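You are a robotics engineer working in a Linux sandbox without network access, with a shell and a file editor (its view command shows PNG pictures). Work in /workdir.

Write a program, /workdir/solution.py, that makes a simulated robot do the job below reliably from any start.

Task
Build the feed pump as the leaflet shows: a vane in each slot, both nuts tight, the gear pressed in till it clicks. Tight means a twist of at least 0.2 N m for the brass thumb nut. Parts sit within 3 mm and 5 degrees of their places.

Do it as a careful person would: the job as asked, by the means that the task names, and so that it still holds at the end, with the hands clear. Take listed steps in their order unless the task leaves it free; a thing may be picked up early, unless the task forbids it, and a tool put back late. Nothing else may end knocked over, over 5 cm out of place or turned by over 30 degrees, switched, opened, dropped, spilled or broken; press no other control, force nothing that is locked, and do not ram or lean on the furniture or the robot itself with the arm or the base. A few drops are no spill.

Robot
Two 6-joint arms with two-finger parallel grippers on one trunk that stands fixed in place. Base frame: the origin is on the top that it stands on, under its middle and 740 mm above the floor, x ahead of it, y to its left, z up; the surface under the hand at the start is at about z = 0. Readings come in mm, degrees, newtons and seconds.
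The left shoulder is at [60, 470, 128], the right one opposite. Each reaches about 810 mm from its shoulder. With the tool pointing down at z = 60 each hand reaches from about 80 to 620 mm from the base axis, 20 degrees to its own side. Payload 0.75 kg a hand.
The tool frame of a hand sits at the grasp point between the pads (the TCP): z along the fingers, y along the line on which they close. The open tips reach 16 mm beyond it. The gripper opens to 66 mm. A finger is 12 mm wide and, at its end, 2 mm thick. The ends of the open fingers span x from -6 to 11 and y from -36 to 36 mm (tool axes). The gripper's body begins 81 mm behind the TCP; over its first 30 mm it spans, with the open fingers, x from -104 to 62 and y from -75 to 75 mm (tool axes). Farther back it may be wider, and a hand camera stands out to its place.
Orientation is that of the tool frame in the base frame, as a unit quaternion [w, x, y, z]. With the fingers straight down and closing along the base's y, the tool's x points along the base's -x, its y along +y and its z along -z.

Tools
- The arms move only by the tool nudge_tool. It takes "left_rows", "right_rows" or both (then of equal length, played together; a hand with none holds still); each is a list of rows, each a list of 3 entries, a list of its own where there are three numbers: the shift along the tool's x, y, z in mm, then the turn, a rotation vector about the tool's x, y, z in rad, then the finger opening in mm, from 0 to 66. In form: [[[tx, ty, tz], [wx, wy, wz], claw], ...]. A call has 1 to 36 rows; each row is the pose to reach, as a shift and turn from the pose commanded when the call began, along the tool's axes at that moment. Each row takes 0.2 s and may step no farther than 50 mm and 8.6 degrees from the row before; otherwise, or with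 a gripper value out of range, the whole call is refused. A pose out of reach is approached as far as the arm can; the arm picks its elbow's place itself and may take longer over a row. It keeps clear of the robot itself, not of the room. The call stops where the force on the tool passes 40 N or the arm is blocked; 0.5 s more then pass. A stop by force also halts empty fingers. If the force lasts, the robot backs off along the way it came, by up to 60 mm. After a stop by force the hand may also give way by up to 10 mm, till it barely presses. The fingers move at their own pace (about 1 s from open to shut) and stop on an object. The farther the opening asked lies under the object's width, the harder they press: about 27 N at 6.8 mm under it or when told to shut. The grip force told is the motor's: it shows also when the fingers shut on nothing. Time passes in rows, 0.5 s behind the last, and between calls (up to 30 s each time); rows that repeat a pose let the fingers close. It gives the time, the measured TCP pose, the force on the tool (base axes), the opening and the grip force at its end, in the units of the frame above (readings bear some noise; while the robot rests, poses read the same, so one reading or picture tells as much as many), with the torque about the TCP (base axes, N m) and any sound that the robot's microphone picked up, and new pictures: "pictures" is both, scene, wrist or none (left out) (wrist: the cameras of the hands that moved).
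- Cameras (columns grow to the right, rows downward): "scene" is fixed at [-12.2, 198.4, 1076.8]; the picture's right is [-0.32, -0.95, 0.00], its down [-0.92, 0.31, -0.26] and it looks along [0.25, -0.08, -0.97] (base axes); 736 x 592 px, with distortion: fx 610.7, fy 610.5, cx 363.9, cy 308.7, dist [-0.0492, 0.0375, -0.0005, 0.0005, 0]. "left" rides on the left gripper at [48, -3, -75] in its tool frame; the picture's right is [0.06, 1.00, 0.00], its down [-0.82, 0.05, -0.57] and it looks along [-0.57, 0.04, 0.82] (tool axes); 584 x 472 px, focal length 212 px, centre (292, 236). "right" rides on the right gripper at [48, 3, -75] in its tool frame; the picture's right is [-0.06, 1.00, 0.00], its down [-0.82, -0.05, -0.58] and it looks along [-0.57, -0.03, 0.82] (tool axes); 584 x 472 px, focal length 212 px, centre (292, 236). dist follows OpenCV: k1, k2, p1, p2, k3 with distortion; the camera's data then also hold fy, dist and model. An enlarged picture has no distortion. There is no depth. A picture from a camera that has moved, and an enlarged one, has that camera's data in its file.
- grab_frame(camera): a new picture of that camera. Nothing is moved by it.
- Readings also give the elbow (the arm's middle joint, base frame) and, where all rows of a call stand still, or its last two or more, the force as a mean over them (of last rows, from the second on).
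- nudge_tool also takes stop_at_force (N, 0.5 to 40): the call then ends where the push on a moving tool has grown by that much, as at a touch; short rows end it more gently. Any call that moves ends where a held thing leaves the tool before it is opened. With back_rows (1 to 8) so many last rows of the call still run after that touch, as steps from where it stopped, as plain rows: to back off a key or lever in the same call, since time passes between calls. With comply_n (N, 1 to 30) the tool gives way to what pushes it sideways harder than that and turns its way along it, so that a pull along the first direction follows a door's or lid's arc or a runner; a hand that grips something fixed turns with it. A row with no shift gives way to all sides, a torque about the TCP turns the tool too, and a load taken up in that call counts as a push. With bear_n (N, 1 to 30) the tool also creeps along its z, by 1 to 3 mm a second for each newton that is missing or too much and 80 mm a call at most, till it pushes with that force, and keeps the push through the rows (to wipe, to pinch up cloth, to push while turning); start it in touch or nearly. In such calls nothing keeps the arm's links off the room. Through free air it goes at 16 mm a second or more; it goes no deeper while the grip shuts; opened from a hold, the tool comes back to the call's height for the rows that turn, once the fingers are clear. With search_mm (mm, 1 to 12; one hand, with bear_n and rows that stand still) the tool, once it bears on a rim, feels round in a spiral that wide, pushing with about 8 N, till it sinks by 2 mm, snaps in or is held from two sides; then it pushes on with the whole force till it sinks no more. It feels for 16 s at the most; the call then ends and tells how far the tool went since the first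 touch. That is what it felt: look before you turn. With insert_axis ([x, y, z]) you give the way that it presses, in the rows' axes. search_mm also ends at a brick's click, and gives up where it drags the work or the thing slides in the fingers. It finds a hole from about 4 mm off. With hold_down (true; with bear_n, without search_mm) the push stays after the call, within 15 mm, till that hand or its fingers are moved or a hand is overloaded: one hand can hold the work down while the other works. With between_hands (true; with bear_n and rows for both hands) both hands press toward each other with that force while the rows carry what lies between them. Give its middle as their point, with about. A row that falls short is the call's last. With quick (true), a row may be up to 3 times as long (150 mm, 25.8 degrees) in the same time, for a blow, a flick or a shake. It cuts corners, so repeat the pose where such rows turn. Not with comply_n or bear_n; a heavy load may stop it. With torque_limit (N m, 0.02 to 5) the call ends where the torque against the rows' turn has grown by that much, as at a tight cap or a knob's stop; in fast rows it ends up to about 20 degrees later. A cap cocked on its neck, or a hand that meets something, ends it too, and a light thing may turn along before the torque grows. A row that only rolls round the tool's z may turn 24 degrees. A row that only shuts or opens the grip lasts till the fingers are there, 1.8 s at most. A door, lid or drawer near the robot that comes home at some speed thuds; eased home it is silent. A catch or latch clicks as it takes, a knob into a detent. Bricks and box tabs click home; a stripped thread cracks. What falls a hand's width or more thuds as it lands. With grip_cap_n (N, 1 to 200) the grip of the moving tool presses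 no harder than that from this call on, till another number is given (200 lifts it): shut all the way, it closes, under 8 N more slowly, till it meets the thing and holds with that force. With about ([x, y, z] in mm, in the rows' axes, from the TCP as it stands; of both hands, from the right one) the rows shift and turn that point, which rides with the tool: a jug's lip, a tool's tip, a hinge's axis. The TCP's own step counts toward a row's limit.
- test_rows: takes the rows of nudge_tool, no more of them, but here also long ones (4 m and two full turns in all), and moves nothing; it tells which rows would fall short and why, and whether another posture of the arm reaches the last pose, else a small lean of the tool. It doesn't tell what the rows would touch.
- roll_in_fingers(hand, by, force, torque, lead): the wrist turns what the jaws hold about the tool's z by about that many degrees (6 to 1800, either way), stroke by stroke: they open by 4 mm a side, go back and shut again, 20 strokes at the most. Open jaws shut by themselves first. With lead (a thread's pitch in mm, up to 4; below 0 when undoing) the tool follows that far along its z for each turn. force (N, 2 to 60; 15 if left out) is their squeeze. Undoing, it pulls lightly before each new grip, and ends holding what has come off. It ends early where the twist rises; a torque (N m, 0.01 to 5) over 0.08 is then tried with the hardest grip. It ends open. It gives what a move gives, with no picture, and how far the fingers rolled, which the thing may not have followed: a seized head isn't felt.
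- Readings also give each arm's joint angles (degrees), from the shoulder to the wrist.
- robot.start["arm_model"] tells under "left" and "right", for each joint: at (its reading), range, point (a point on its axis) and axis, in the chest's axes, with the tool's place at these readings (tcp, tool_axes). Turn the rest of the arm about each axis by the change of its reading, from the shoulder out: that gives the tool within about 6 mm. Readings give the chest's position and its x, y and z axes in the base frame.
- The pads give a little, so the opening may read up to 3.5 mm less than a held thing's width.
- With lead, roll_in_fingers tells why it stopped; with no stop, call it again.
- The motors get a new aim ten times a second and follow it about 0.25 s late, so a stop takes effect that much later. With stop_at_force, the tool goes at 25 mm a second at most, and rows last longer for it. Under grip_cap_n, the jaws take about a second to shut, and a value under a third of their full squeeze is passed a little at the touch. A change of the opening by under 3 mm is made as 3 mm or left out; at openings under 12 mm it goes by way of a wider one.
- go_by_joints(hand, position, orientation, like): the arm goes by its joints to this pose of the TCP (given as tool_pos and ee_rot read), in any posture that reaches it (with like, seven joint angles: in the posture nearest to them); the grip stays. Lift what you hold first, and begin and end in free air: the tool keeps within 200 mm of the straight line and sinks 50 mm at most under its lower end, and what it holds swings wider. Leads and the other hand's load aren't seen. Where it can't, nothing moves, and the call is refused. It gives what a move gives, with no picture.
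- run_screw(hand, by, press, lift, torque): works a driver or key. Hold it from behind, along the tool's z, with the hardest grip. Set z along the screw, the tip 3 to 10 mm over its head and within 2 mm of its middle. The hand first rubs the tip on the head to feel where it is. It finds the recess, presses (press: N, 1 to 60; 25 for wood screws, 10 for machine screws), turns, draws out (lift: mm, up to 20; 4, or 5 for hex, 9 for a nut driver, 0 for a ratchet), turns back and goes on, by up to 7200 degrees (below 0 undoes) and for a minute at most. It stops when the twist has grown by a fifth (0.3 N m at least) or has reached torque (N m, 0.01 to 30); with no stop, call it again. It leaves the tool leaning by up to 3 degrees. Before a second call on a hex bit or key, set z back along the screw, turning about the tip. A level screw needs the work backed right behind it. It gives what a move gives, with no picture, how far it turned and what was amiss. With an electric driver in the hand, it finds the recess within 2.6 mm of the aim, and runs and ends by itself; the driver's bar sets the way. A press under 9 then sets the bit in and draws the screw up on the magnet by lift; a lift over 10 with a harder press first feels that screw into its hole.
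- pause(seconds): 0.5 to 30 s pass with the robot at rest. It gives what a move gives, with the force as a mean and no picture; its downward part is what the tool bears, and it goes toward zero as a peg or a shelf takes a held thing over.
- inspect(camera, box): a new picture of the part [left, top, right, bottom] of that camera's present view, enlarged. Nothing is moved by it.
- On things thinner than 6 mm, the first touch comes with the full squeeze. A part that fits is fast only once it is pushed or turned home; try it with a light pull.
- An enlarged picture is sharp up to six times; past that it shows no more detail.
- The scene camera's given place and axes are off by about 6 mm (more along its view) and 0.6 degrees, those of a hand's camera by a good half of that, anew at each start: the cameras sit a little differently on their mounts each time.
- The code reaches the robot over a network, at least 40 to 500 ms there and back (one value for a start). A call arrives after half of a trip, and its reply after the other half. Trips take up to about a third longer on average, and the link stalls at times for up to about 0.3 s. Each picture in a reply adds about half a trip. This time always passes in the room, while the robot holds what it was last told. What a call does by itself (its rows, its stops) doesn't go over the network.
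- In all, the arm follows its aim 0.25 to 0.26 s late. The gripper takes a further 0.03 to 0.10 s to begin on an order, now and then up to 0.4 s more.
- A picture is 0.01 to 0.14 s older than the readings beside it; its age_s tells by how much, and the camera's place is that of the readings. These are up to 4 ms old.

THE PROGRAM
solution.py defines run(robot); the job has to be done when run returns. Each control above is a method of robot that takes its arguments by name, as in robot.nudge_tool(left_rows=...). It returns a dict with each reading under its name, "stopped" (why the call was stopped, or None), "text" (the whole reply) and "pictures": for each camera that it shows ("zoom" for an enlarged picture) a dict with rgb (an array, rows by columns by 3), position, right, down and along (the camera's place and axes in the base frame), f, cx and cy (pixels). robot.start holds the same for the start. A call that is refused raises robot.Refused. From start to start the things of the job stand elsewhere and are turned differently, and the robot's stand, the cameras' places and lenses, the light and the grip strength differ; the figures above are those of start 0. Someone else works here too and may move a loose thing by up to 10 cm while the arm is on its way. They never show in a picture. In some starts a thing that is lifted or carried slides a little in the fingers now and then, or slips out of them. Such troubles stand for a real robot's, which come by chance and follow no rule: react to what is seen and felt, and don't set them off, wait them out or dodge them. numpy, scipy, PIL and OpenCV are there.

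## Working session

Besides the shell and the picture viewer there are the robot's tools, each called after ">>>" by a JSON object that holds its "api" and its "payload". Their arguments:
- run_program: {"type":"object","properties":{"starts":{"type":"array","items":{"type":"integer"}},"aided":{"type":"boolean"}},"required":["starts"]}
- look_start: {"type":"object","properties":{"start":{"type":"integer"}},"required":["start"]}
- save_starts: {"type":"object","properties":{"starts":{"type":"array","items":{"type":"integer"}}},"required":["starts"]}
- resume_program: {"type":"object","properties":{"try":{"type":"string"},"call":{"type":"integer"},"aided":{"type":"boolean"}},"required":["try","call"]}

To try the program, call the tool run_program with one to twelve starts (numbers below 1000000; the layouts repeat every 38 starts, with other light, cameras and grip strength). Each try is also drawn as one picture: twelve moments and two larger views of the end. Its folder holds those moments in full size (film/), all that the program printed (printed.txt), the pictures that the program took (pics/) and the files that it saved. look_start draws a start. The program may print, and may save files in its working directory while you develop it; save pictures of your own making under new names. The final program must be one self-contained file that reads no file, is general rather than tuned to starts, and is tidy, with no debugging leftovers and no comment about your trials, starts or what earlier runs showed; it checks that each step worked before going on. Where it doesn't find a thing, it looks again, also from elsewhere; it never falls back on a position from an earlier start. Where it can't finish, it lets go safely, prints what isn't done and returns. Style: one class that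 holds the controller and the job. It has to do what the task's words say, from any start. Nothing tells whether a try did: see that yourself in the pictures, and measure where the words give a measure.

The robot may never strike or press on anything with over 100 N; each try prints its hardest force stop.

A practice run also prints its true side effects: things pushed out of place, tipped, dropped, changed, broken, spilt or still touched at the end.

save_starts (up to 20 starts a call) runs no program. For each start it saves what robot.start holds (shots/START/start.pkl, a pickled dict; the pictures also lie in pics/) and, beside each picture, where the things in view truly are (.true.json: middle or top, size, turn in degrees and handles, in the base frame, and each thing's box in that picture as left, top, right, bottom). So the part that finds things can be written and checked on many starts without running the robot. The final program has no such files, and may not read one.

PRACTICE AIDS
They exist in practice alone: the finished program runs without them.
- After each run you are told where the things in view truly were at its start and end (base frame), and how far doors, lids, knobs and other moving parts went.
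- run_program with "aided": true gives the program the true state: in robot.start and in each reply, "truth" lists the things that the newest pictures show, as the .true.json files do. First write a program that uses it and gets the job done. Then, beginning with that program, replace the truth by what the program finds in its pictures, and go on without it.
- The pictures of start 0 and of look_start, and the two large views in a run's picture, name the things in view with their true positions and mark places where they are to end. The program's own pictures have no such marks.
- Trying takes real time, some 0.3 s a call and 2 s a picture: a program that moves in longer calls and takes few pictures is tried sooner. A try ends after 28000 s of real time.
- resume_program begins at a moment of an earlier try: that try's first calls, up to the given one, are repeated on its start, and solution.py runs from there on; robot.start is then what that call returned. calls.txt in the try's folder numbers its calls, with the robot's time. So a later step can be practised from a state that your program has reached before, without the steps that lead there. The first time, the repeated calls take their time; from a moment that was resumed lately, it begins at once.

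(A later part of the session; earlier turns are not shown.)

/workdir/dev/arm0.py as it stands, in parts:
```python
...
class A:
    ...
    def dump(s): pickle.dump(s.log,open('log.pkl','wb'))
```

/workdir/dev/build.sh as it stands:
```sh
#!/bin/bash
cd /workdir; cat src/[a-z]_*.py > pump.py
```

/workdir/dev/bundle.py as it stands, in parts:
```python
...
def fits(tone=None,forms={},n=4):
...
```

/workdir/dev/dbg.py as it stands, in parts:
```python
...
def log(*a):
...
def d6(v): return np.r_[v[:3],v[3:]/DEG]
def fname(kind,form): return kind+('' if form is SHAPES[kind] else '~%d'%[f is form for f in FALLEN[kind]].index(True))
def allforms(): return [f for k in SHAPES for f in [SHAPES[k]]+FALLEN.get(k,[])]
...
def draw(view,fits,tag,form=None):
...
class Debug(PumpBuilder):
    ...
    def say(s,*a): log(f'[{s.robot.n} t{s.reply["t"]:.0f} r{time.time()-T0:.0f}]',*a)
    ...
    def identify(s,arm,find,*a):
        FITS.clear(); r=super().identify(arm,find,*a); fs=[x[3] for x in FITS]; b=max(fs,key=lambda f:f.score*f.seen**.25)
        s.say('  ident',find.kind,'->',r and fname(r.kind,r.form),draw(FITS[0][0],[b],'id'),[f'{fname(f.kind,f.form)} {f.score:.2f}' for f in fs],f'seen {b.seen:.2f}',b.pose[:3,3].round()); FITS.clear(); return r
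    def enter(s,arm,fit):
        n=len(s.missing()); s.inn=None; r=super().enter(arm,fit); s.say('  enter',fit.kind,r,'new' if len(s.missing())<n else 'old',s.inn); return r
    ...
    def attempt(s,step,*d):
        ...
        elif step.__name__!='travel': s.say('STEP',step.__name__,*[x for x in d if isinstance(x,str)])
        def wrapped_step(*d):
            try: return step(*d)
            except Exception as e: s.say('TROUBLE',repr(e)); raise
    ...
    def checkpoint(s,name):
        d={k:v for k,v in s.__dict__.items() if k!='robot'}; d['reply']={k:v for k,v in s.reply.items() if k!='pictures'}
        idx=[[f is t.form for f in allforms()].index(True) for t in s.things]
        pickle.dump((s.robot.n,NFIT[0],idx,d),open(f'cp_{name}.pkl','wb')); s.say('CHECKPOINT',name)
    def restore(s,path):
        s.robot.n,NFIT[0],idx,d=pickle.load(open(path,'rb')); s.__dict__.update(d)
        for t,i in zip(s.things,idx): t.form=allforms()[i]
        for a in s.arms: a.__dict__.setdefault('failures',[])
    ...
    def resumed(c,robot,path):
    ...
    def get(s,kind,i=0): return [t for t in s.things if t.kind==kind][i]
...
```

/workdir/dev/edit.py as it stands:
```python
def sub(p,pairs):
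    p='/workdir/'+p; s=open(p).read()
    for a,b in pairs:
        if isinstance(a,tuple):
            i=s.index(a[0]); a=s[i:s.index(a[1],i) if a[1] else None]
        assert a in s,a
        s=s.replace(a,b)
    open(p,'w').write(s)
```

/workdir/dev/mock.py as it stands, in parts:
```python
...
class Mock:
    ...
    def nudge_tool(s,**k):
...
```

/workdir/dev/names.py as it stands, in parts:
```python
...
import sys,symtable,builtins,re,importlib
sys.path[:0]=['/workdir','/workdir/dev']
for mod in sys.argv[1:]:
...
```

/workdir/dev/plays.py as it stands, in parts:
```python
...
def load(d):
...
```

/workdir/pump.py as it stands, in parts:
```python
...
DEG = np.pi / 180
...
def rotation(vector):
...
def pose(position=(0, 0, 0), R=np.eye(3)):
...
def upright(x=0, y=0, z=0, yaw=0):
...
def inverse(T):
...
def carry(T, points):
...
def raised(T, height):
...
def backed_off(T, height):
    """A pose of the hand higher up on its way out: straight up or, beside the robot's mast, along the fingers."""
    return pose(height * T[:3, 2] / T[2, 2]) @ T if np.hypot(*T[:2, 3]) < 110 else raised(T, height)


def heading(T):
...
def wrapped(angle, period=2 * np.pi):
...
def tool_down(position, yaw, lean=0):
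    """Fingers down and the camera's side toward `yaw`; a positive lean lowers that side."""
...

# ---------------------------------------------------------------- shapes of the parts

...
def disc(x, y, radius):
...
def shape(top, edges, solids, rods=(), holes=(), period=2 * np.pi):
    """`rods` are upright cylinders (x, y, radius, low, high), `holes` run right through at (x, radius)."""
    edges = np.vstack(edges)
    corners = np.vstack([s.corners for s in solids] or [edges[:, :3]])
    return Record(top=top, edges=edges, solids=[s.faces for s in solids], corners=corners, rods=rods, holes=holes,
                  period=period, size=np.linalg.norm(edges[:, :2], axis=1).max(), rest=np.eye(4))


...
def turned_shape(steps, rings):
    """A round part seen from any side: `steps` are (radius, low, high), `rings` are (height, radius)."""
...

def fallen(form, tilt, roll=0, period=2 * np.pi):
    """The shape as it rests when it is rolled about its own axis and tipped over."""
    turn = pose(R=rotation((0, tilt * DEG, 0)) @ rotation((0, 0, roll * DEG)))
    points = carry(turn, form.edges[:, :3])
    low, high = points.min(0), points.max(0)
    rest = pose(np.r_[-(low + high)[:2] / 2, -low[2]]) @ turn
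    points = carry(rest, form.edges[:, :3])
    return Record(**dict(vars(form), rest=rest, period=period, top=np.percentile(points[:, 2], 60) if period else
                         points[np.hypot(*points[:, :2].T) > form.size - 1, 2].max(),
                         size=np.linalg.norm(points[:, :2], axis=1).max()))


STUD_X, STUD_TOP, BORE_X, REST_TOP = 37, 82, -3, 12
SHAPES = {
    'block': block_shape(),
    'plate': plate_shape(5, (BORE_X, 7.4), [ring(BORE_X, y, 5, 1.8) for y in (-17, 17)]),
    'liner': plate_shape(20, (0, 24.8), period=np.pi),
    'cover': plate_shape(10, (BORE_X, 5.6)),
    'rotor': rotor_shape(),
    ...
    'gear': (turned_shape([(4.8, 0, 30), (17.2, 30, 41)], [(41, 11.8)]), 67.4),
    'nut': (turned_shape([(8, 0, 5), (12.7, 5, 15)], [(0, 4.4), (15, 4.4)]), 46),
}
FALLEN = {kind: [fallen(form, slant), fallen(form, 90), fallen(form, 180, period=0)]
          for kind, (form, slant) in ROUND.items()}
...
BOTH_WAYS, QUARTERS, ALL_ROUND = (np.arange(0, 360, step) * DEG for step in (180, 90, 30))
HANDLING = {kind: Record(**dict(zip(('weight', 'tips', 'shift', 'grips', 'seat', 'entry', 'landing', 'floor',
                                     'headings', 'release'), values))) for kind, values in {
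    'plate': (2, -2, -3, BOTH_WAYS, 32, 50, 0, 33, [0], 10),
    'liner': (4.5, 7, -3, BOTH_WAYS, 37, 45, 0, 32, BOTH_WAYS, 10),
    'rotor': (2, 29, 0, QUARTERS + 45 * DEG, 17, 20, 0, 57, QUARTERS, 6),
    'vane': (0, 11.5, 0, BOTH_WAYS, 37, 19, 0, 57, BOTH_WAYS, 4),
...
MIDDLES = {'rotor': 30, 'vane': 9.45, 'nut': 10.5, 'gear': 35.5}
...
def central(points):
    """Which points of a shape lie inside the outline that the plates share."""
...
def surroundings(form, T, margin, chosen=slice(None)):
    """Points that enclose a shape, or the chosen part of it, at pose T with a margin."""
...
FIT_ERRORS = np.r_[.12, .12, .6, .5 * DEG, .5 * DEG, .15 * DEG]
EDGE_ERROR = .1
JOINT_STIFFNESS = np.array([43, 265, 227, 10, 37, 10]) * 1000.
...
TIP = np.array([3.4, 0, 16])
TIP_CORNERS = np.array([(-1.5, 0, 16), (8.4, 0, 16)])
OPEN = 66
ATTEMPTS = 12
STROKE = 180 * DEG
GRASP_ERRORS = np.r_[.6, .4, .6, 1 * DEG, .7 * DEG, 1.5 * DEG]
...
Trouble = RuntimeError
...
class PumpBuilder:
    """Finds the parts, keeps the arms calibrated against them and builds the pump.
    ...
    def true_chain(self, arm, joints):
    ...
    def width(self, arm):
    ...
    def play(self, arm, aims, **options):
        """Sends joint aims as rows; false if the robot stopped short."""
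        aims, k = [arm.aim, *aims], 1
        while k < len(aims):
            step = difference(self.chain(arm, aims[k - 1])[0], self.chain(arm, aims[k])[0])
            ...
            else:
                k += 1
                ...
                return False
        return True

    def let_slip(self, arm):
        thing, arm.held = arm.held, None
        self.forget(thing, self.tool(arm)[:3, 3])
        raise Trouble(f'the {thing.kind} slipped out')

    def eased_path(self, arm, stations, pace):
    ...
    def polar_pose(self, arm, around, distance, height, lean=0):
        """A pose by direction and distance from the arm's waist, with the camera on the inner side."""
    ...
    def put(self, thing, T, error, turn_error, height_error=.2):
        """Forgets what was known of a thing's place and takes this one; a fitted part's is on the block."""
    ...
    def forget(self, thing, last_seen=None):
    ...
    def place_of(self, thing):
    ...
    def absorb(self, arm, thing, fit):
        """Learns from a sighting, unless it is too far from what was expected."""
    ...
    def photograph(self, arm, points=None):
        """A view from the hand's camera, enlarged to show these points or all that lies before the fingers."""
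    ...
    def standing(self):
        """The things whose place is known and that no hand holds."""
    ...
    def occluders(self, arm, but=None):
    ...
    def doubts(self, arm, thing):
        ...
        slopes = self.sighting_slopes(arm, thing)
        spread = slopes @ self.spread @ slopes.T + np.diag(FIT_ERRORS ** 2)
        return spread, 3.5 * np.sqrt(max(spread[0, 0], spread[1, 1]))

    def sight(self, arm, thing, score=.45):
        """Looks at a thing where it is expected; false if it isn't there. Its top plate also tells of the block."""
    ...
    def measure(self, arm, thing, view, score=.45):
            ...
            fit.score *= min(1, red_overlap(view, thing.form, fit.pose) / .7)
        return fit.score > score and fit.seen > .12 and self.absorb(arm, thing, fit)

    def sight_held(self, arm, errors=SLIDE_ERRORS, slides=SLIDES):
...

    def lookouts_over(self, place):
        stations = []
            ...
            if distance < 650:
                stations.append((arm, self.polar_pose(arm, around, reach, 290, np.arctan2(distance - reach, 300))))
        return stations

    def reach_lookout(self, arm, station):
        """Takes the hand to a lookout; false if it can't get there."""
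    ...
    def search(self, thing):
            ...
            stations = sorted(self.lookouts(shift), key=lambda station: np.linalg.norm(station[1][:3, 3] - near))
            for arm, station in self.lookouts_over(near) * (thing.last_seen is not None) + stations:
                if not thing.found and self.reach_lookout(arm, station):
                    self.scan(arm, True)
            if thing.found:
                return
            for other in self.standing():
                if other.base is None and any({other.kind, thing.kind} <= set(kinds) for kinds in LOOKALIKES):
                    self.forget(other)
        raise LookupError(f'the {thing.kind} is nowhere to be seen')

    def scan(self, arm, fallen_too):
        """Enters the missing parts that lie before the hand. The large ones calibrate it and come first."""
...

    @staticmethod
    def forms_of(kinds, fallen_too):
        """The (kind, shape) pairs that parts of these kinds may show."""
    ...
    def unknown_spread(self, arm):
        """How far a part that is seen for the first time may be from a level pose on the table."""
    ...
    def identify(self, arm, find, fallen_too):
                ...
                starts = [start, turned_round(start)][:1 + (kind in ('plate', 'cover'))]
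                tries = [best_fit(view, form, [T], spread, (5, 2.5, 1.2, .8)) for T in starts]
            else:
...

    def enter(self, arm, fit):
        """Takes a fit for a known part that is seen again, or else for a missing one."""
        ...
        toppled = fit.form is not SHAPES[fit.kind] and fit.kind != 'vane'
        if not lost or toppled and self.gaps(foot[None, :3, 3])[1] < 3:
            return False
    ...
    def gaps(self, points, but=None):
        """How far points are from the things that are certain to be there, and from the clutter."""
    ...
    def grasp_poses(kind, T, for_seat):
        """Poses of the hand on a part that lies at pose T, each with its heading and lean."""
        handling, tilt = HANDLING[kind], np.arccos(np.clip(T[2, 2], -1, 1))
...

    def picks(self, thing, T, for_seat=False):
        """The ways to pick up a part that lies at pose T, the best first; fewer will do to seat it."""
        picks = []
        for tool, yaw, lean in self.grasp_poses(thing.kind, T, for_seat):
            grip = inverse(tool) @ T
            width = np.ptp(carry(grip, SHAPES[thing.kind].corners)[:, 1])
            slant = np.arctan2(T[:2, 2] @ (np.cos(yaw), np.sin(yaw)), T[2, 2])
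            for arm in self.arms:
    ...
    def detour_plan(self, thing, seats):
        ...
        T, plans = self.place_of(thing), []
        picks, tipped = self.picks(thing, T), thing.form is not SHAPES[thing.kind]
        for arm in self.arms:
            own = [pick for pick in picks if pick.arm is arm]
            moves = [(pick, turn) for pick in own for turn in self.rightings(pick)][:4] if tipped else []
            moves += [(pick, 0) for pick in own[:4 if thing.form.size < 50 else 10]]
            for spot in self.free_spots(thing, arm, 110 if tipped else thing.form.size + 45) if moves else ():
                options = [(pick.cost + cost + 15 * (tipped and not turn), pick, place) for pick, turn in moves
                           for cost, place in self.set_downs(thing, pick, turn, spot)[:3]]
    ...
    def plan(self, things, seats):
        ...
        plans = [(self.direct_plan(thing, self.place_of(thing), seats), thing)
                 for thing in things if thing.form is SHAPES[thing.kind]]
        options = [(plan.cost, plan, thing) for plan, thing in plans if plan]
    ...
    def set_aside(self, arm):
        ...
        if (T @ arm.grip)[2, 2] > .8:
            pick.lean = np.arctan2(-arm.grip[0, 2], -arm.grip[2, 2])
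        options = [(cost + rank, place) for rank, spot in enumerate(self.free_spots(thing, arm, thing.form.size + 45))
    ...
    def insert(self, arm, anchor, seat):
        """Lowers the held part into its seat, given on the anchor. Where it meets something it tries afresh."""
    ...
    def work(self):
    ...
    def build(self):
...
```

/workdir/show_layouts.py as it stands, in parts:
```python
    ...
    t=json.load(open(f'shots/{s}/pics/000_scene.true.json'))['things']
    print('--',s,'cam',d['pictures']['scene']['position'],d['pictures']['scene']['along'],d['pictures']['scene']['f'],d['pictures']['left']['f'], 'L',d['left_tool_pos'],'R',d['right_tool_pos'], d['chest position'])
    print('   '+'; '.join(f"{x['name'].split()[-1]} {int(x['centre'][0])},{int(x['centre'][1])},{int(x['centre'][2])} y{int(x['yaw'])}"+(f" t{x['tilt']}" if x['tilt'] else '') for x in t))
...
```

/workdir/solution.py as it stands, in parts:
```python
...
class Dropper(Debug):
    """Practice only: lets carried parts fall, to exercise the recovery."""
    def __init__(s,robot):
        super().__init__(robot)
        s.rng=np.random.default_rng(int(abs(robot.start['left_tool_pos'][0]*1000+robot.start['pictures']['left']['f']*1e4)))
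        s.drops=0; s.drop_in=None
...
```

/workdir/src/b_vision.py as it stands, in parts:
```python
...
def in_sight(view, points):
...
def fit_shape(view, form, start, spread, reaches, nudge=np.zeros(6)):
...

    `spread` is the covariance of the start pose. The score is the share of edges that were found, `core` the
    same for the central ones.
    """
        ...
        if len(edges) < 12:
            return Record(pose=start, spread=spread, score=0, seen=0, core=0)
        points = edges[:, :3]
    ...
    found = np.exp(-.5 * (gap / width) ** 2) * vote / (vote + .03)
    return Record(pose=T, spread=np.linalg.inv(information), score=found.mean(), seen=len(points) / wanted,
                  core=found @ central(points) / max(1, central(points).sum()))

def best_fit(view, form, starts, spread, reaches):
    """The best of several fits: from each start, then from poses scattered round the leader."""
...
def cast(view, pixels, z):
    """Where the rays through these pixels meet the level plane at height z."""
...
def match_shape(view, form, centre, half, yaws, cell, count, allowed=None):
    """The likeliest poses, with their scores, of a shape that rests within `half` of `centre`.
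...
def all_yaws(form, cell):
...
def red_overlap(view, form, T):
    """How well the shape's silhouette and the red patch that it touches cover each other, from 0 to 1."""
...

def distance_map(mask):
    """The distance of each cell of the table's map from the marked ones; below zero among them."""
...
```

View /tmp/m.png

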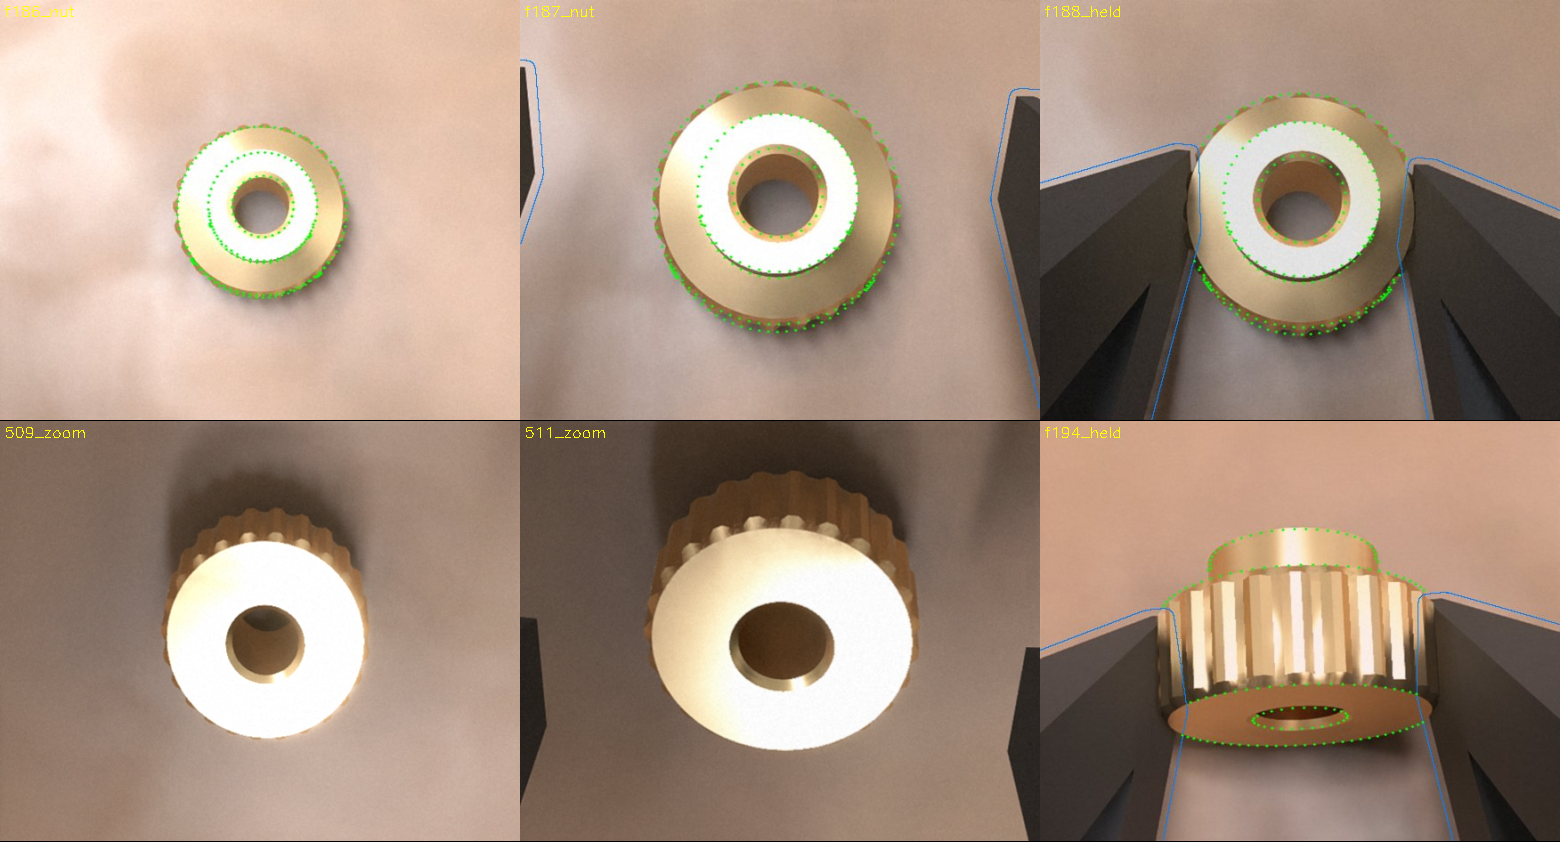

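```bash
cd /workdir && rm -rf src_043 && cp -r src src_043 && python - <<'E'
import sys; sys.path.insert(0,'dev')
from edit import sub
sub('src/a_geometry.py',[
('''    """A pose of the hand higher up on its way out: straight up or, beside the robot's mast, along the fingers."""
    return pose(height * T[:3, 2] / T[2, 2]) @ T if np.hypot(*T[:2, 3]) < 110 else raised(T, height)''',
'''    """A pose of the hand higher up on its way out: straight up or, by the mast or if canted, along the fingers."""
    if np.hypot(*T[:2, 3]) < 110 or abs(T[2, 1]) > .1:
        return pose(height * T[:3, 2] / T[2, 2]) @ T
    return raised(T, height)'''),
("size=np.linalg.norm(edges[:, :2], axis=1).max(), rest=np.eye(4))","size=np.linalg.norm(edges[:, :2], axis=1).max(), rest=np.eye(4), askew=False)"),
(('def fallen(form, tilt','STUD_X, STUD_TOP'),'''def tipped(form, R, period=2 * np.pi, askew=False):
    """The shape turned by R. It rests so on the table, unless it lies `askew` on or against something."""
    points = form.edges[:, :3] @ R.T
    low, high = points.min(0), points.max(0)
    rest = pose(np.r_[-(low + high)[:2] / 2, -low[2]], R)
    points = carry(rest, form.edges[:, :3])
    radii = np.hypot(points[:, 0], points[:, 1])
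    top = np.percentile(points[:, 2], 60) if period else points[radii > form.size - 1, 2].max()
    return Record(**dict(vars(form), rest=rest, period=period, top=top, size=max(form.size, radii.max()), askew=askew))


def fallen(form, tilt, roll=0, period=2 * np.pi):
    """The shape as it rests when it is rolled about its own axis and tipped over."""
    return tipped(form, rotation((0, tilt * DEG, 0)) @ rotation((0, 0, roll * DEG)), period)


'''),
("turned_shape([(8, 0, 5), (12.7, 5, 15)], [(0, 4.4), (15, 4.4)])","turned_shape([(8.1, 0, 4.2), (12.5, 5, 15)], [(0, 4.95), (15, 4.95)])"),
("'plate': (2, -2, -3,","'plate': (2, -4.5, -3,"),
])
sub('src/b_vision.py',[
('''    `spread` is the covariance of the start pose. The score is the share of edges that were found, `core` the
    same for the central ones.''','''    `spread` is the covariance of the start pose. The score is the share of edges that were found, `core` the
    same for the central ones and `weakest` for the direction with the least.'''),
("score=0, seen=0, core=0)","score=0, seen=0, core=0, weakest=0)"),
('''    return Record(pose=T, spread=np.linalg.inv(information), score=found.mean(), seen=len(points) / wanted,
                  core=found @ central(points) / max(1, central(points).sum()))''',
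'''    crossing = (normals @ disc(0, 0, 1).T) ** 4 + 1e-9
    return Record(pose=T, spread=np.linalg.inv(information), score=found.mean(), seen=len(points) / wanted,
                  core=found @ central(points) / max(1, central(points).sum()),
                  weakest=(found @ crossing / crossing.sum(0)).min())'''),
])
sub('src/c_arm.py',[
('''        spread = slopes @ self.spread @ slopes.T + np.diag(FIT_ERRORS ** 2)''','''        spread = slopes @ self.spread @ slopes.T + np.diag((ASKEW_ERRORS / 3 if thing.form.askew else FIT_ERRORS) ** 2)'''),
('''EDGE_ERROR = .1''','''ASKEW_ERRORS = np.r_[10, 10, 10, np.full(3, 12 * DEG)]
EDGE_ERROR = .1'''),
('''        return fit.score > score and fit.seen > .12 and self.absorb(arm, thing, fit)
''','''        if fit.score <= score or fit.seen <= .12:
            return False
        if thing.form.askew:
            self.lay_askew(thing, thing.form, fit.pose)
        return self.absorb(arm, thing, fit)

    def lay_askew(self, thing, form, T):
        """Gives a part the tilt of this pose; its place is left to the sighting that follows."""
        thing.form = tipped(form, T[:3, :3], askew=True)
        self.put(thing, T, 80, 20 * DEG, 80)
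'''),
])
sub('src/d_survey.py',[
('''                    self.scan(arm, True)
            if thing.found:
                return
''','''                    self.scan(arm, True)
            for arm, station in self.lookouts_over(near, shift) * (thing.last_seen is not None):
                if not thing.found and self.reach_lookout(arm, station):
                    self.scan_askew(arm, thing)
            if thing.found:
                return
'''),
("self.lookouts_over(near) * (thing.last_seen is not None) + stations","self.lookouts_over(near, shift) * (thing.last_seen is not None) + stations"),
('''    def lookouts_over(self, place):''','''    def lookouts_over(self, place, shift):'''),
('''                stations.append((arm, self.polar_pose(arm, around, reach, 290, np.arctan2(distance - reach, 300))))''',
'''                lean = np.arctan2(distance - reach, 300)
                stations.append((arm, self.polar_pose(arm, around + shift * 90 / reach, reach, 290, lean)))'''),
('''    @staticmethod
    def forms_of''','''    def scan_askew(self, arm, thing):
        """Looks for a lost part at any height and tilt, round the place where it was last."""
        x, y = thing.last_seen[:2]
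        self.sight(arm, self.block)
        view = self.photograph(arm, np.array([(*corner, z) for corner in disc(x, y, 125) for z in (0, 80)]))
        view.occluders, fits = self.occluders(arm), []
        for kind, form in self.forms_of([thing.kind], True):
            cell = .6 + form.size / 40
            for z in range(0, 85, 14):
                for _, T in match_shape(view, form, np.array([x, y, z]), (85, 85), all_yaws(form, cell), cell, 2):
                    fit = self.fit_part_to(view, kind, form, T, np.diag(ASKEW_ERRORS ** 2), (4, 2, 1))
                    middle = carry(fit.pose, form.corners.mean(0))
                    if middle[2] > 0 and self.gaps(middle[None], self.block)[0] > 0:
                        fits.append(fit)
        best = max(fits, key=likelihood, default=None)
        if best is not None and convincing(best):
            self.lay_askew(thing, best.form, best.pose)
            thing.found = self.absorb(arm, thing, best)

    @staticmethod
    def fit_part_to(view, kind, form, start, spread, reaches):
        fit = best_fit(view, form, [start], spread, reaches)
        fit.kind, fit.form = kind, form
        fit.score *= min(1, red_overlap(view, form, fit.pose) / .8) if kind == 'vane' else 1
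        return fit

    @staticmethod
    def forms_of'''),
(('''                tries = [best_fit(view, form, [T], spread, (5, 2.5, 1.2, .8)) for T in starts]''','''    def enter(self'''),
'''                fits += [self.fit_part_to(view, kind, form, T, spread, (5, 2.5, 1.2, .8)) for T in starts]
            else:
                cell, centre = .2 + form.size / 45, cast(view, middle, form.top)[0] * (1, 1, 0)
                count = 3 if kind == 'vane' else 1
                matches = match_shape(view, form, centre, (13, 13), all_yaws(form, cell), cell, count)
                fits += [self.fit_part_to(view, kind, form, T, spread, (1.5, .7)) for _, T in matches]
        best = max(fits, key=likelihood)
        whole = in_sight(view, surroundings(best.form, best.pose, 4, central(best.form.edges))).all()
        return best if convincing(best) and whole else None

'''),
("        if not lost or toppled and self.gaps(foot[None, :3, 3])[1] < 3:","        if not lost or toppled and self.gaps(carry(fit.pose, [(0, 0, MIDDLES[fit.kind])]) * (1, 1, 0))[1] < 3:"),
])
sub('src/b_vision.py',[
('''def distance_map''','''def likelihood(fit):
    """Ranks fits of lookalikes to the same thing."""
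    return fit.score * fit.seen ** .25 + fit.core * (fit.form.size > 50)


def convincing(fit):
    return fit.score > .52 and fit.seen > .7 and fit.weakest > .3


def distance_map''')])
sub('src/e_plan.py',[
(('''        """Poses of the hand on a part that lies at pose T, each''','''    def picks('''),
'''        """Poses of the hand on a part that lies at pose T, each with its lean.

        The hand tilts along with a part that is nearly upright, and the lean counts from there.
        """
        handling, tilt = HANDLING[kind], np.arccos(np.clip(T[2, 2], -1, 1))
        if tilt < UPRIGHT or kind not in MIDDLES:
            frame, tips = T @ upright(z=handling.tips), pose((handling.shift, 0, 0) - TIP)
            headings = QUARTERS if kind == 'vane' and not for_seat else handling.grips
            leans = (0, -10, 10, -20, 20, -35, 35)[:5 if for_seat else None]
        else:
            frame, tips = pose(carry(T, (0, 0, MIDDLES[kind]))), pose((0, 0, 4) - TIP)
            headings = ALL_ROUND if tilt > 165 * DEG else np.arctan2(T[1, 2], T[0, 2]) + BOTH_WAYS
            leans = (-41, -38, -28, -14, 0, 14, 28, 38, 46, 49)
        heights = carry(T, SHAPES[kind].corners)[:, 2]
        floor = (-.5 if np.ptp(heights) < 7 else 1.5) + max(0, heights.min()) * (handling.tips > 0)
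        for yaw in headings:
            for lean in np.array(leans) * DEG:
                tool = frame @ tool_down((0, 0, 0), yaw, lean) @ tips
                yield raised(tool, max(0, floor - carry(tool, TIP_CORNERS)[:, 2].min())), lean

'''),
("for tool, yaw, lean in self.grasp_poses","for tool, lean in self.grasp_poses"),
("            slant = np.arctan2(T[:2, 2] @ (np.cos(yaw), np.sin(yaw)), T[2, 2])","            slant = lean - upright_lean(grip)"),
("                 for thing in things if thing.form is SHAPES[thing.kind]]","                 for thing in things if thing.form.edges is SHAPES[thing.kind].edges\n                 and thing.form.rest[2, 2] > np.cos(UPRIGHT)]"),
("picks, tipped = self.picks(thing, T), thing.form is not SHAPES[thing.kind]","picks, toppled = self.picks(thing, T), T[2, 2] < np.cos(UPRIGHT)"),
("[:4] if tipped else []","[:4] if toppled else []"),
("110 if tipped else","110 if toppled else"),
("15 * (tipped and not turn)","15 * (toppled and not turn)"),
])
sub('src/a_geometry.py',[('''# ---------------------------------------------------------------- shapes of the parts''','''def upright_lean(grip):
    """The lean of the hand at which a part that it holds in this grip is upright."""
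    return np.arctan2(-grip[0, 2], -grip[2, 2])


# ---------------------------------------------------------------- shapes of the parts''')])
sub('src/c_arm.py',[("OPEN = 66\n","OPEN = 66\nUPRIGHT = 38 * DEG\n")])
sub('src/f_job.py',[("np.arctan2(-arm.grip[0, 2], -arm.grip[2, 2])","upright_lean(arm.grip)"),
('''                    return True
        return False

    def tighten''','''                    return True
            if nut.turned > 22 * STROKE:
                self.forget(nut)
                raise Trouble('the nut does not take the thread')
        return False

    def tighten''')])
E
bash dev/build.sh; python - <<'E'
import numpy as np, pump
from pump import *
# slant: old formula against new
for kind,form in [('nut',FALLEN['nut'][0]),('gear',FALLEN['gear'][1]),('rotor',FALLEN['rotor'][2]),('vane',FALLEN['vane'][1]),('liner',SHAPES['liner'])]:
    T=upright(300,20,0,.7)@form.rest; e=0
    for tool,lean in PumpBuilder.grasp_poses(kind,T,False):
        yaw=heading(tool); old=np.arctan2(T[:2,2]@(np.cos(yaw),np.sin(yaw)),T[2,2]); new=lean-upright_lean(inverse(tool)@T)
        e=max(e,abs(wrapped(old-new)))
    print(kind,e,form.top,form.size)
E
sed -n '/def tighten/,/nut.fast = tight/p' pump.py
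```

```text
nut 0 11.851565222698444 13.420089993622287
gear 4.440892098500626e-16 20.483105391584523 26.626982916581902
rotor 0 19.000000000000004 20.800000000000004
vane 4.440892098500626e-16 4.7 11.114180131705622
liner 0 20 51.4058362445355
    def tighten(self, nut):
        arm, yaw = self.best_approach(lambda arm, yaw: self.turning_cost(arm, nut, yaw))
        self.travel(arm, raised(self.nut_grasp(nut, yaw), 38))
        self.confirm(arm, self.block)
        self.sight(arm, nut)
        grasp, arm.opening, tight = self.nut_grasp(nut, yaw), 38, False
        self.glide(arm, raised(grasp, 22), 8)
        self.settle(arm, raised(grasp, 22), within=(1, 3, 1 * DEG))
        try:
            tight = self.lower(arm, grasp, 7, 2.5) and self.run_down(arm, nut, grasp)
        finally:
            height, doubt = (0, .2) if tight else (HANDLING['nut'].landing / 2, 3)
            self.put(nut, upright(*self.state[nut.slot[:2]], HANDLING['nut'].seat + height), .5, DEG, doubt)
            self.unsettle(self.block, 1, 1 * DEG)
            self.set_fingers(arm, 38)
            arm.failures += [grasp] * (not tight)
        self.check_seated(arm, nut)
        nut.fast = tight
```

```bash
cd /workdir && python - <<'E'
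import sys; sys.path.insert(0,'dev')
from edit import sub
sub('dev/dbg.py',[
('''        FITS.clear(); r=super().identify(arm,find,*a); fs=[x[3] for x in FITS]; b=max(fs,key=lambda f:f.score*f.seen**.25)
''','''        FITS.clear(); seen=s.tool(arm)@arm.mount@find.local; spread=s.unknown_spread(arm); r=super().identify(arm,find,*a); fs=[x[3] for x in FITS]; b=max(fs,key=likelihood)
        if s.robot.truth is not None: s.keep('id',FITS[0][0],seen=seen,spread=spread,kind=find.kind,form=[f is find.form for f in allforms()].index(True),fallen_too=a[0],result=r and fname(r.kind,r.form))
'''),
("[f'{fname(f.kind,f.form)} {f.score:.2f}' for f in fs],f'seen {b.seen:.2f}'","[f'{fname(f.kind,f.form)} {f.score:.2f}/{f.weakest:.2f}' for f in sorted(fs,key=likelihood)[::-1][:3]],f'seen {b.seen:.2f}'"),
('''    def enter(s,arm,fit):''','''    def keep(s,tag,v,**k):
        pickle.dump(dict(png=cv2.imencode('.png',v.rgb)[1],f=v.f,centre=v.centre,camera=v.camera,free=np.packbits(v.free),truth=s.robot.truth,**k),open(f'{tag}_{s.robot.n:04d}.pkl','wb'))
    def scan_askew(s,arm,thing):
        t0=time.time(); FITS.clear(); n=s.robot.n; super().scan_askew(arm,thing); fs=sorted([x[3] for x in FITS if hasattr(x[3],'kind')],key=likelihood)[::-1]
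        s.keep('askew',FITS[-1][0],kind=thing.kind,last=thing.last_seen,solids=[(t.kind,[f is t.form for f in allforms()+[t.form]].index(True),s.place_of(t)) for t in s.standing() if t is not thing])
        s.say('ASKEW',thing.kind,thing.found,draw(FITS[-1][0],fs[:2],'askew'),[f'{fname(f.kind,f.form)} {f.score:.2f}/{f.weakest:.2f}/{f.seen:.2f} {f.pose[:3,3].round()} {np.arccos(f.pose[2,2])/DEG:.0f}' for f in fs[:3]],f'{time.time()-t0:.0f}s'); FITS.clear()
    def enter(s,arm,fit):'''),
("def fname(kind,form): return kind+('' if form is SHAPES[kind] else '~%d'%[f is form for f in FALLEN[kind]].index(True))","def fname(kind,form): return kind+('' if form is SHAPES[kind] else '@' if form.askew else '~%d'%[f is form for f in FALLEN[kind]].index(True))"),
("idx=[[f is t.form for f in allforms()].index(True) for t in s.things]","idx=[[f is t.form for f in allforms()+[t.form]].index(True) for t in s.things]"),
("for t,i in zip(s.things,idx): t.form=allforms()[i]","for t,i in zip(s.things,idx): t.form=(allforms()+[t.form])[i]"),
('''        def wrapped_step(*d):
''','''        if time.time()-T0>getattr(s,'limit',3000) and step.__name__=='ready': raise LookupError('the practice time is over')
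        def wrapped_step(*d):
'''),
])
E
cat > dev/exp_drop.py <<'E'
import sys; sys.path.insert(0,'/workdir/dev')
from dbg import *
class Dropper(Debug):
    """Practice only: lets carried parts fall, to exercise the recovery."""
    limit=2700
    def __init__(s,robot):
        super().__init__(robot)
        s.rng=np.random.default_rng(int(abs(robot.start['left_tool_pos'][0]*1000+robot.start['pictures']['left']['f']*1e4)))
        s.drops={}; s.drop_in=s.drop_at=None
    def pick(s,thing,pick):
        s.drop_in=s.drop_at=None
        super().pick(thing,pick)
        if s.drops.get(thing.kind,0)<(2 if thing.kind=='nut' else 1) and s.rng.random()<{'vane':.2,'nut':.6,'gear':.8,'rotor':.5}.get(thing.kind,.25):
            if s.rng.random()<.5: s.drop_in=int(s.rng.integers(4,13))
            else: s.drop_at=s.rng.uniform(10,90)
    def play(s,arm,aims,**k):
        if arm.held is not None and s.drop_at is not None:
            near=[np.linalg.norm((s.true_chain(arm,a)[0]@arm.grip)[:2,3]-s.place_of(s.block)[:2,3])<s.drop_at for a in aims]
            if any(near): s.drop_in,s.drop_at=near.index(True)+1,None
        if arm.held is not None and s.drop_in is not None:
            if s.drop_in<len(aims):
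                n,s.drop_in=s.drop_in,None; s.drops[arm.held.kind]=s.drops.get(arm.held.kind,0)+1
                if n: super().play(arm,aims[:n],**k)
                s.say('DROP',arm.held.kind,(s.tool(arm)@arm.grip)[:3,3].round(),carry(inverse(s.place_of(s.block)),(s.tool(arm)@arm.grip)[:3,3]).round())
                w=s.width(arm)
                s.robot.nudge_tool(**{arm.hand+'_rows':[[[0,0,0],[0,0,0],min(66,w+5)]]*2})
                return super().play(arm,[arm.aim]*5,**k)
            s.drop_in-=len(aims)
        return super().play(arm,aims,**k)
def run(robot):
    b=Dropper(robot)
    try: b.build()
    except Exception: log(traceback.format_exc()); raise
    b.say('END')
E
cat > dev/exp_res.py <<'E'
import sys; sys.path.insert(0,'/workdir/dev')
from dbg import *
CP='/workdir/runs/043_start198/cp_16.pkl'
def run(robot):
    b=Debug.resumed(robot,CP); b.limit=900
    for a in b.arms: a.in_step=False
    try: b.work(); print('built')
    except LookupError as e: print('gave up',e)
    except Exception: log(traceback.format_exc()); raise
    b.say('END')
E
bash dev/build.sh; python dev/names.py pump dbg | grep -v -E "top|unused local"; cp dev/exp_res.py solution.py; python -c "import solution"; grep -E "^ *55[01] " runs/043_start198/calls.txt | cut -c1-150; head -3 runs/043_start198/calls.txt | cut -c1-150
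```

```text
550 1067.5 s nudge_tool
551 1069.3 s nudge_tool
1 0.9 s go_by_joints
2 4.9 s nudge_tool
3 5.9 s go_by_joints
```

```bash
cd /workdir && grep -A3 -E "DROP nut \[296" runs/043_start201/log.txt | cut -c1-100; cat > dev/exp_res.py <<'E'
import sys; sys.path.insert(0,'/workdir/dev')
from dbg import *
import glob
def find(robot):
    for f in sorted(glob.glob('/workdir/runs/04[3-9]_*/cp_*.pkl')+glob.glob('/workdir/runs/0[5-9]*/cp_*.pkl')):
        d=pickle.load(open(f,'rb'))[3]
        if abs(d['reply']['t']-robot.start['t'])<3 and all(np.abs(np.subtract(d['reply'][k],robot.start[k])).max()<1.5 for k in('left_tool_pos','right_tool_pos')): return f
def run(robot):
    f=find(robot); print(f)
    b=Debug.resumed(robot,f); b.limit=700
    for t in b.things: t.form.__dict__.setdefault('askew',False)
    for a in b.arms: a.in_step=False
    try: b.work(); print('built')
    except LookupError as e: print('gave up',e)
    except Exception: log(traceback.format_exc()); raise
    b.attempt(b.finish); b.say('END')
E
cp dev/exp_res.py solution.py
```

```text
[523 t894 r890] DROP nut [296.   1. 123.]
[525 t897 r891] TROUBLE RuntimeError('the nut slipped out')
[525 t897 r891] CHECKPOINT 14
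[526 t899 r892] STEP fit_part nut
```

>>> {"api": "resume_program", "payload": {"try": "043_start206", "call": 92, "aided": true}}

```text
start 206: the program ran to its end; ended at 947 s after 505 calls; force stops 0; side effects: none; picture: runs/044_start206/film.png
truly, at the start (base frame, mm): feed pump block middle [267.0, 207.0, 41.0], turned -104.0 degrees; bronze wear plate middle [386.0, 427.0, 15.0], turned -95.0 degrees; pump liner middle [419.0, 153.0, 10.0], turned 123.0 degrees; pump rotor middle [55.0, 108.0, 20.0], turned 100.0 degrees; pump vane middle [178.0, 255.0, 10.0], turned 18.0 degrees; pump vane middle [191.0, 228.0, 10.0], turned 85.0 degrees; pump vane middle [398.0, 316.0, 10.0], turned -129.0 degrees; pump vane middle [426.0, 4.0, 10.0], turned 55.0 degrees; pump cover middle [268.0, 420.0, 5.0], turned 96.0 degrees; brass thumb nut middle [238.0, -147.0, 8.0], turned 157.0 degrees; brass thumb nut middle [498.0, -46.0, 8.0], turned -44.0 degrees; drive gear middle [184.0, 20.0, 21.0], turned 142.0 degrees; vane rack middle [290.0, 0.0, 6.0], turned -90.0 degrees; shaft rack middle [370.0, 0.0, 13.0], turned -90.0 degrees; plate rest middle [386.0, 427.0, 6.0], turned -95.0 degrees; leaflet middle [599.0, 258.0, 133.0], turned -91.0 degrees
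truly, at the end (base frame, mm): feed pump block middle [268.0, 207.0, 41.0], turned -104.0 degrees; bronze wear plate middle [268.0, 206.0, 35.0], turned -104.0 degrees; pump liner middle [268.0, 206.0, 47.0], turned 76.0 degrees; pump vane middle [255.0, 214.0, 47.0], turned 166.0 degrees; pump vane middle [273.0, 224.0, 47.0], turned 76.0 degrees; pump cover middle [268.0, 207.0, 62.0], turned -104.0 degrees; brass thumb nut middle [277.0, 243.0, 74.0], turned 88.0 degrees; brass thumb nut middle [498.0, -46.0, 8.0], turned -44.0 degrees; drive gear middle [184.0, 20.0, 21.0], turned 142.0 degrees; sooty nozzle middle [275.0, -600.0, 121.0], turned -90.0 degrees; scrap tray middle [275.0, -415.0, 13.0], turned -90.0 degrees; plate rest middle [386.0, 426.0, 6.0], turned -95.0 degrees; leaflet middle [569.0, -600.0, 133.0], turned -90.0 degrees; new nozzle middle [275.0, -750.0, 27.0], turned -90.0 degrees
/workdir/runs/043_start206/cp_02.pkl
Setback: the liner is not where it was
gave up the practice time is over
```

>>> {"api": "resume_program", "payload": {"try": "043_start198", "call": 550, "aided": true}}

```text
start 198: the program ran to its end; ended at 1385 s after 128 calls; force stops 0; side effects: none; picture: runs/045_start198/film.png
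truly, at the start (base frame, mm): feed pump block middle [317.0, -42.0, 41.0], turned -91.0 degrees; bronze wear plate middle [425.0, 56.0, 15.0], turned -89.0 degrees; pump liner middle [282.0, 161.0, 10.0], turned 118.0 degrees; pump rotor middle [176.0, 17.0, 20.0], turned 180.0 degrees; pump vane middle [244.0, -42.0, 10.0], turned 143.0 degrees; pump vane middle [141.0, -320.0, 10.0], turned 147.0 degrees; pump vane middle [191.0, -58.0, 10.0], turned -146.0 degrees; pump vane middle [220.0, -193.0, 10.0], turned 18.0 degrees; pump cover middle [122.0, 214.0, 5.0], turned -154.0 degrees; brass thumb nut middle [119.0, 74.0, 8.0], turned -148.0 degrees; brass thumb nut middle [383.0, -152.0, 8.0], turned -89.0 degrees; drive gear middle [320.0, -380.0, 21.0], turned 23.0 degrees; shaft rack middle [370.0, -250.0, 13.0], turned -90.0 degrees; vane rack middle [290.0, -250.0, 6.0], turned -90.0 degrees; plate rest middle [425.0, 56.0, 6.0], turned -89.0 degrees; leaflet middle [614.0, -121.0, 133.0], turned -97.0 degrees
truly, at the end (base frame, mm): feed pump block middle [317.0, -42.0, 41.0], turned -91.0 degrees; bronze wear plate middle [317.0, -43.0, 35.0], turned -91.0 degrees; pump liner middle [317.0, -42.0, 47.0], turned -91.0 degrees; pump vane middle [317.0, -54.0, 47.0], turned 89.0 degrees; pump cover middle [317.0, -42.0, 62.0], turned -91.0 degrees; brass thumb nut middle [162.0, -45.0, 8.0], turned 15.0 degrees; brass thumb nut middle [316.0, -79.0, 74.0], turned -104.0 degrees; drive gear middle [320.0, -380.0, 21.0], turned 23.0 degrees; vane rack middle [290.0, -250.0, 6.0], turned -90.0 degrees; shaft rack middle [370.0, -250.0, 13.0], turned -90.0 degrees; scrap tray middle [275.0, -665.0, 13.0], turned -90.0 degrees
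/workdir/runs/043_start198/cp_16.pkl
gave up the practice time is over
```

```bash
cd /workdir && ls && ls runs | tail -20 && wc -l src/*.py pump.py
```

```text
__pycache__
dev
mos.py
pics
pump.py
runs
shots
show_layouts.py
solution.py
src
src_036
src_043
start0
042_start169
042_start172
042_start174
042_start176
042_start178
042_start179
043_start181
043_start182
043_start183
043_start188
043_start193
043_start196
043_start198
043_start199
043_start200
043_start201
043_start204
043_start206
044_start206
045_start198
   312 src/a_geometry.py
   306 src/b_vision.py
   538 src/c_arm.py
   230 src/d_survey.py
   163 src/e_plan.py
   391 src/f_job.py
  1940 pump.py
  3880 total
```

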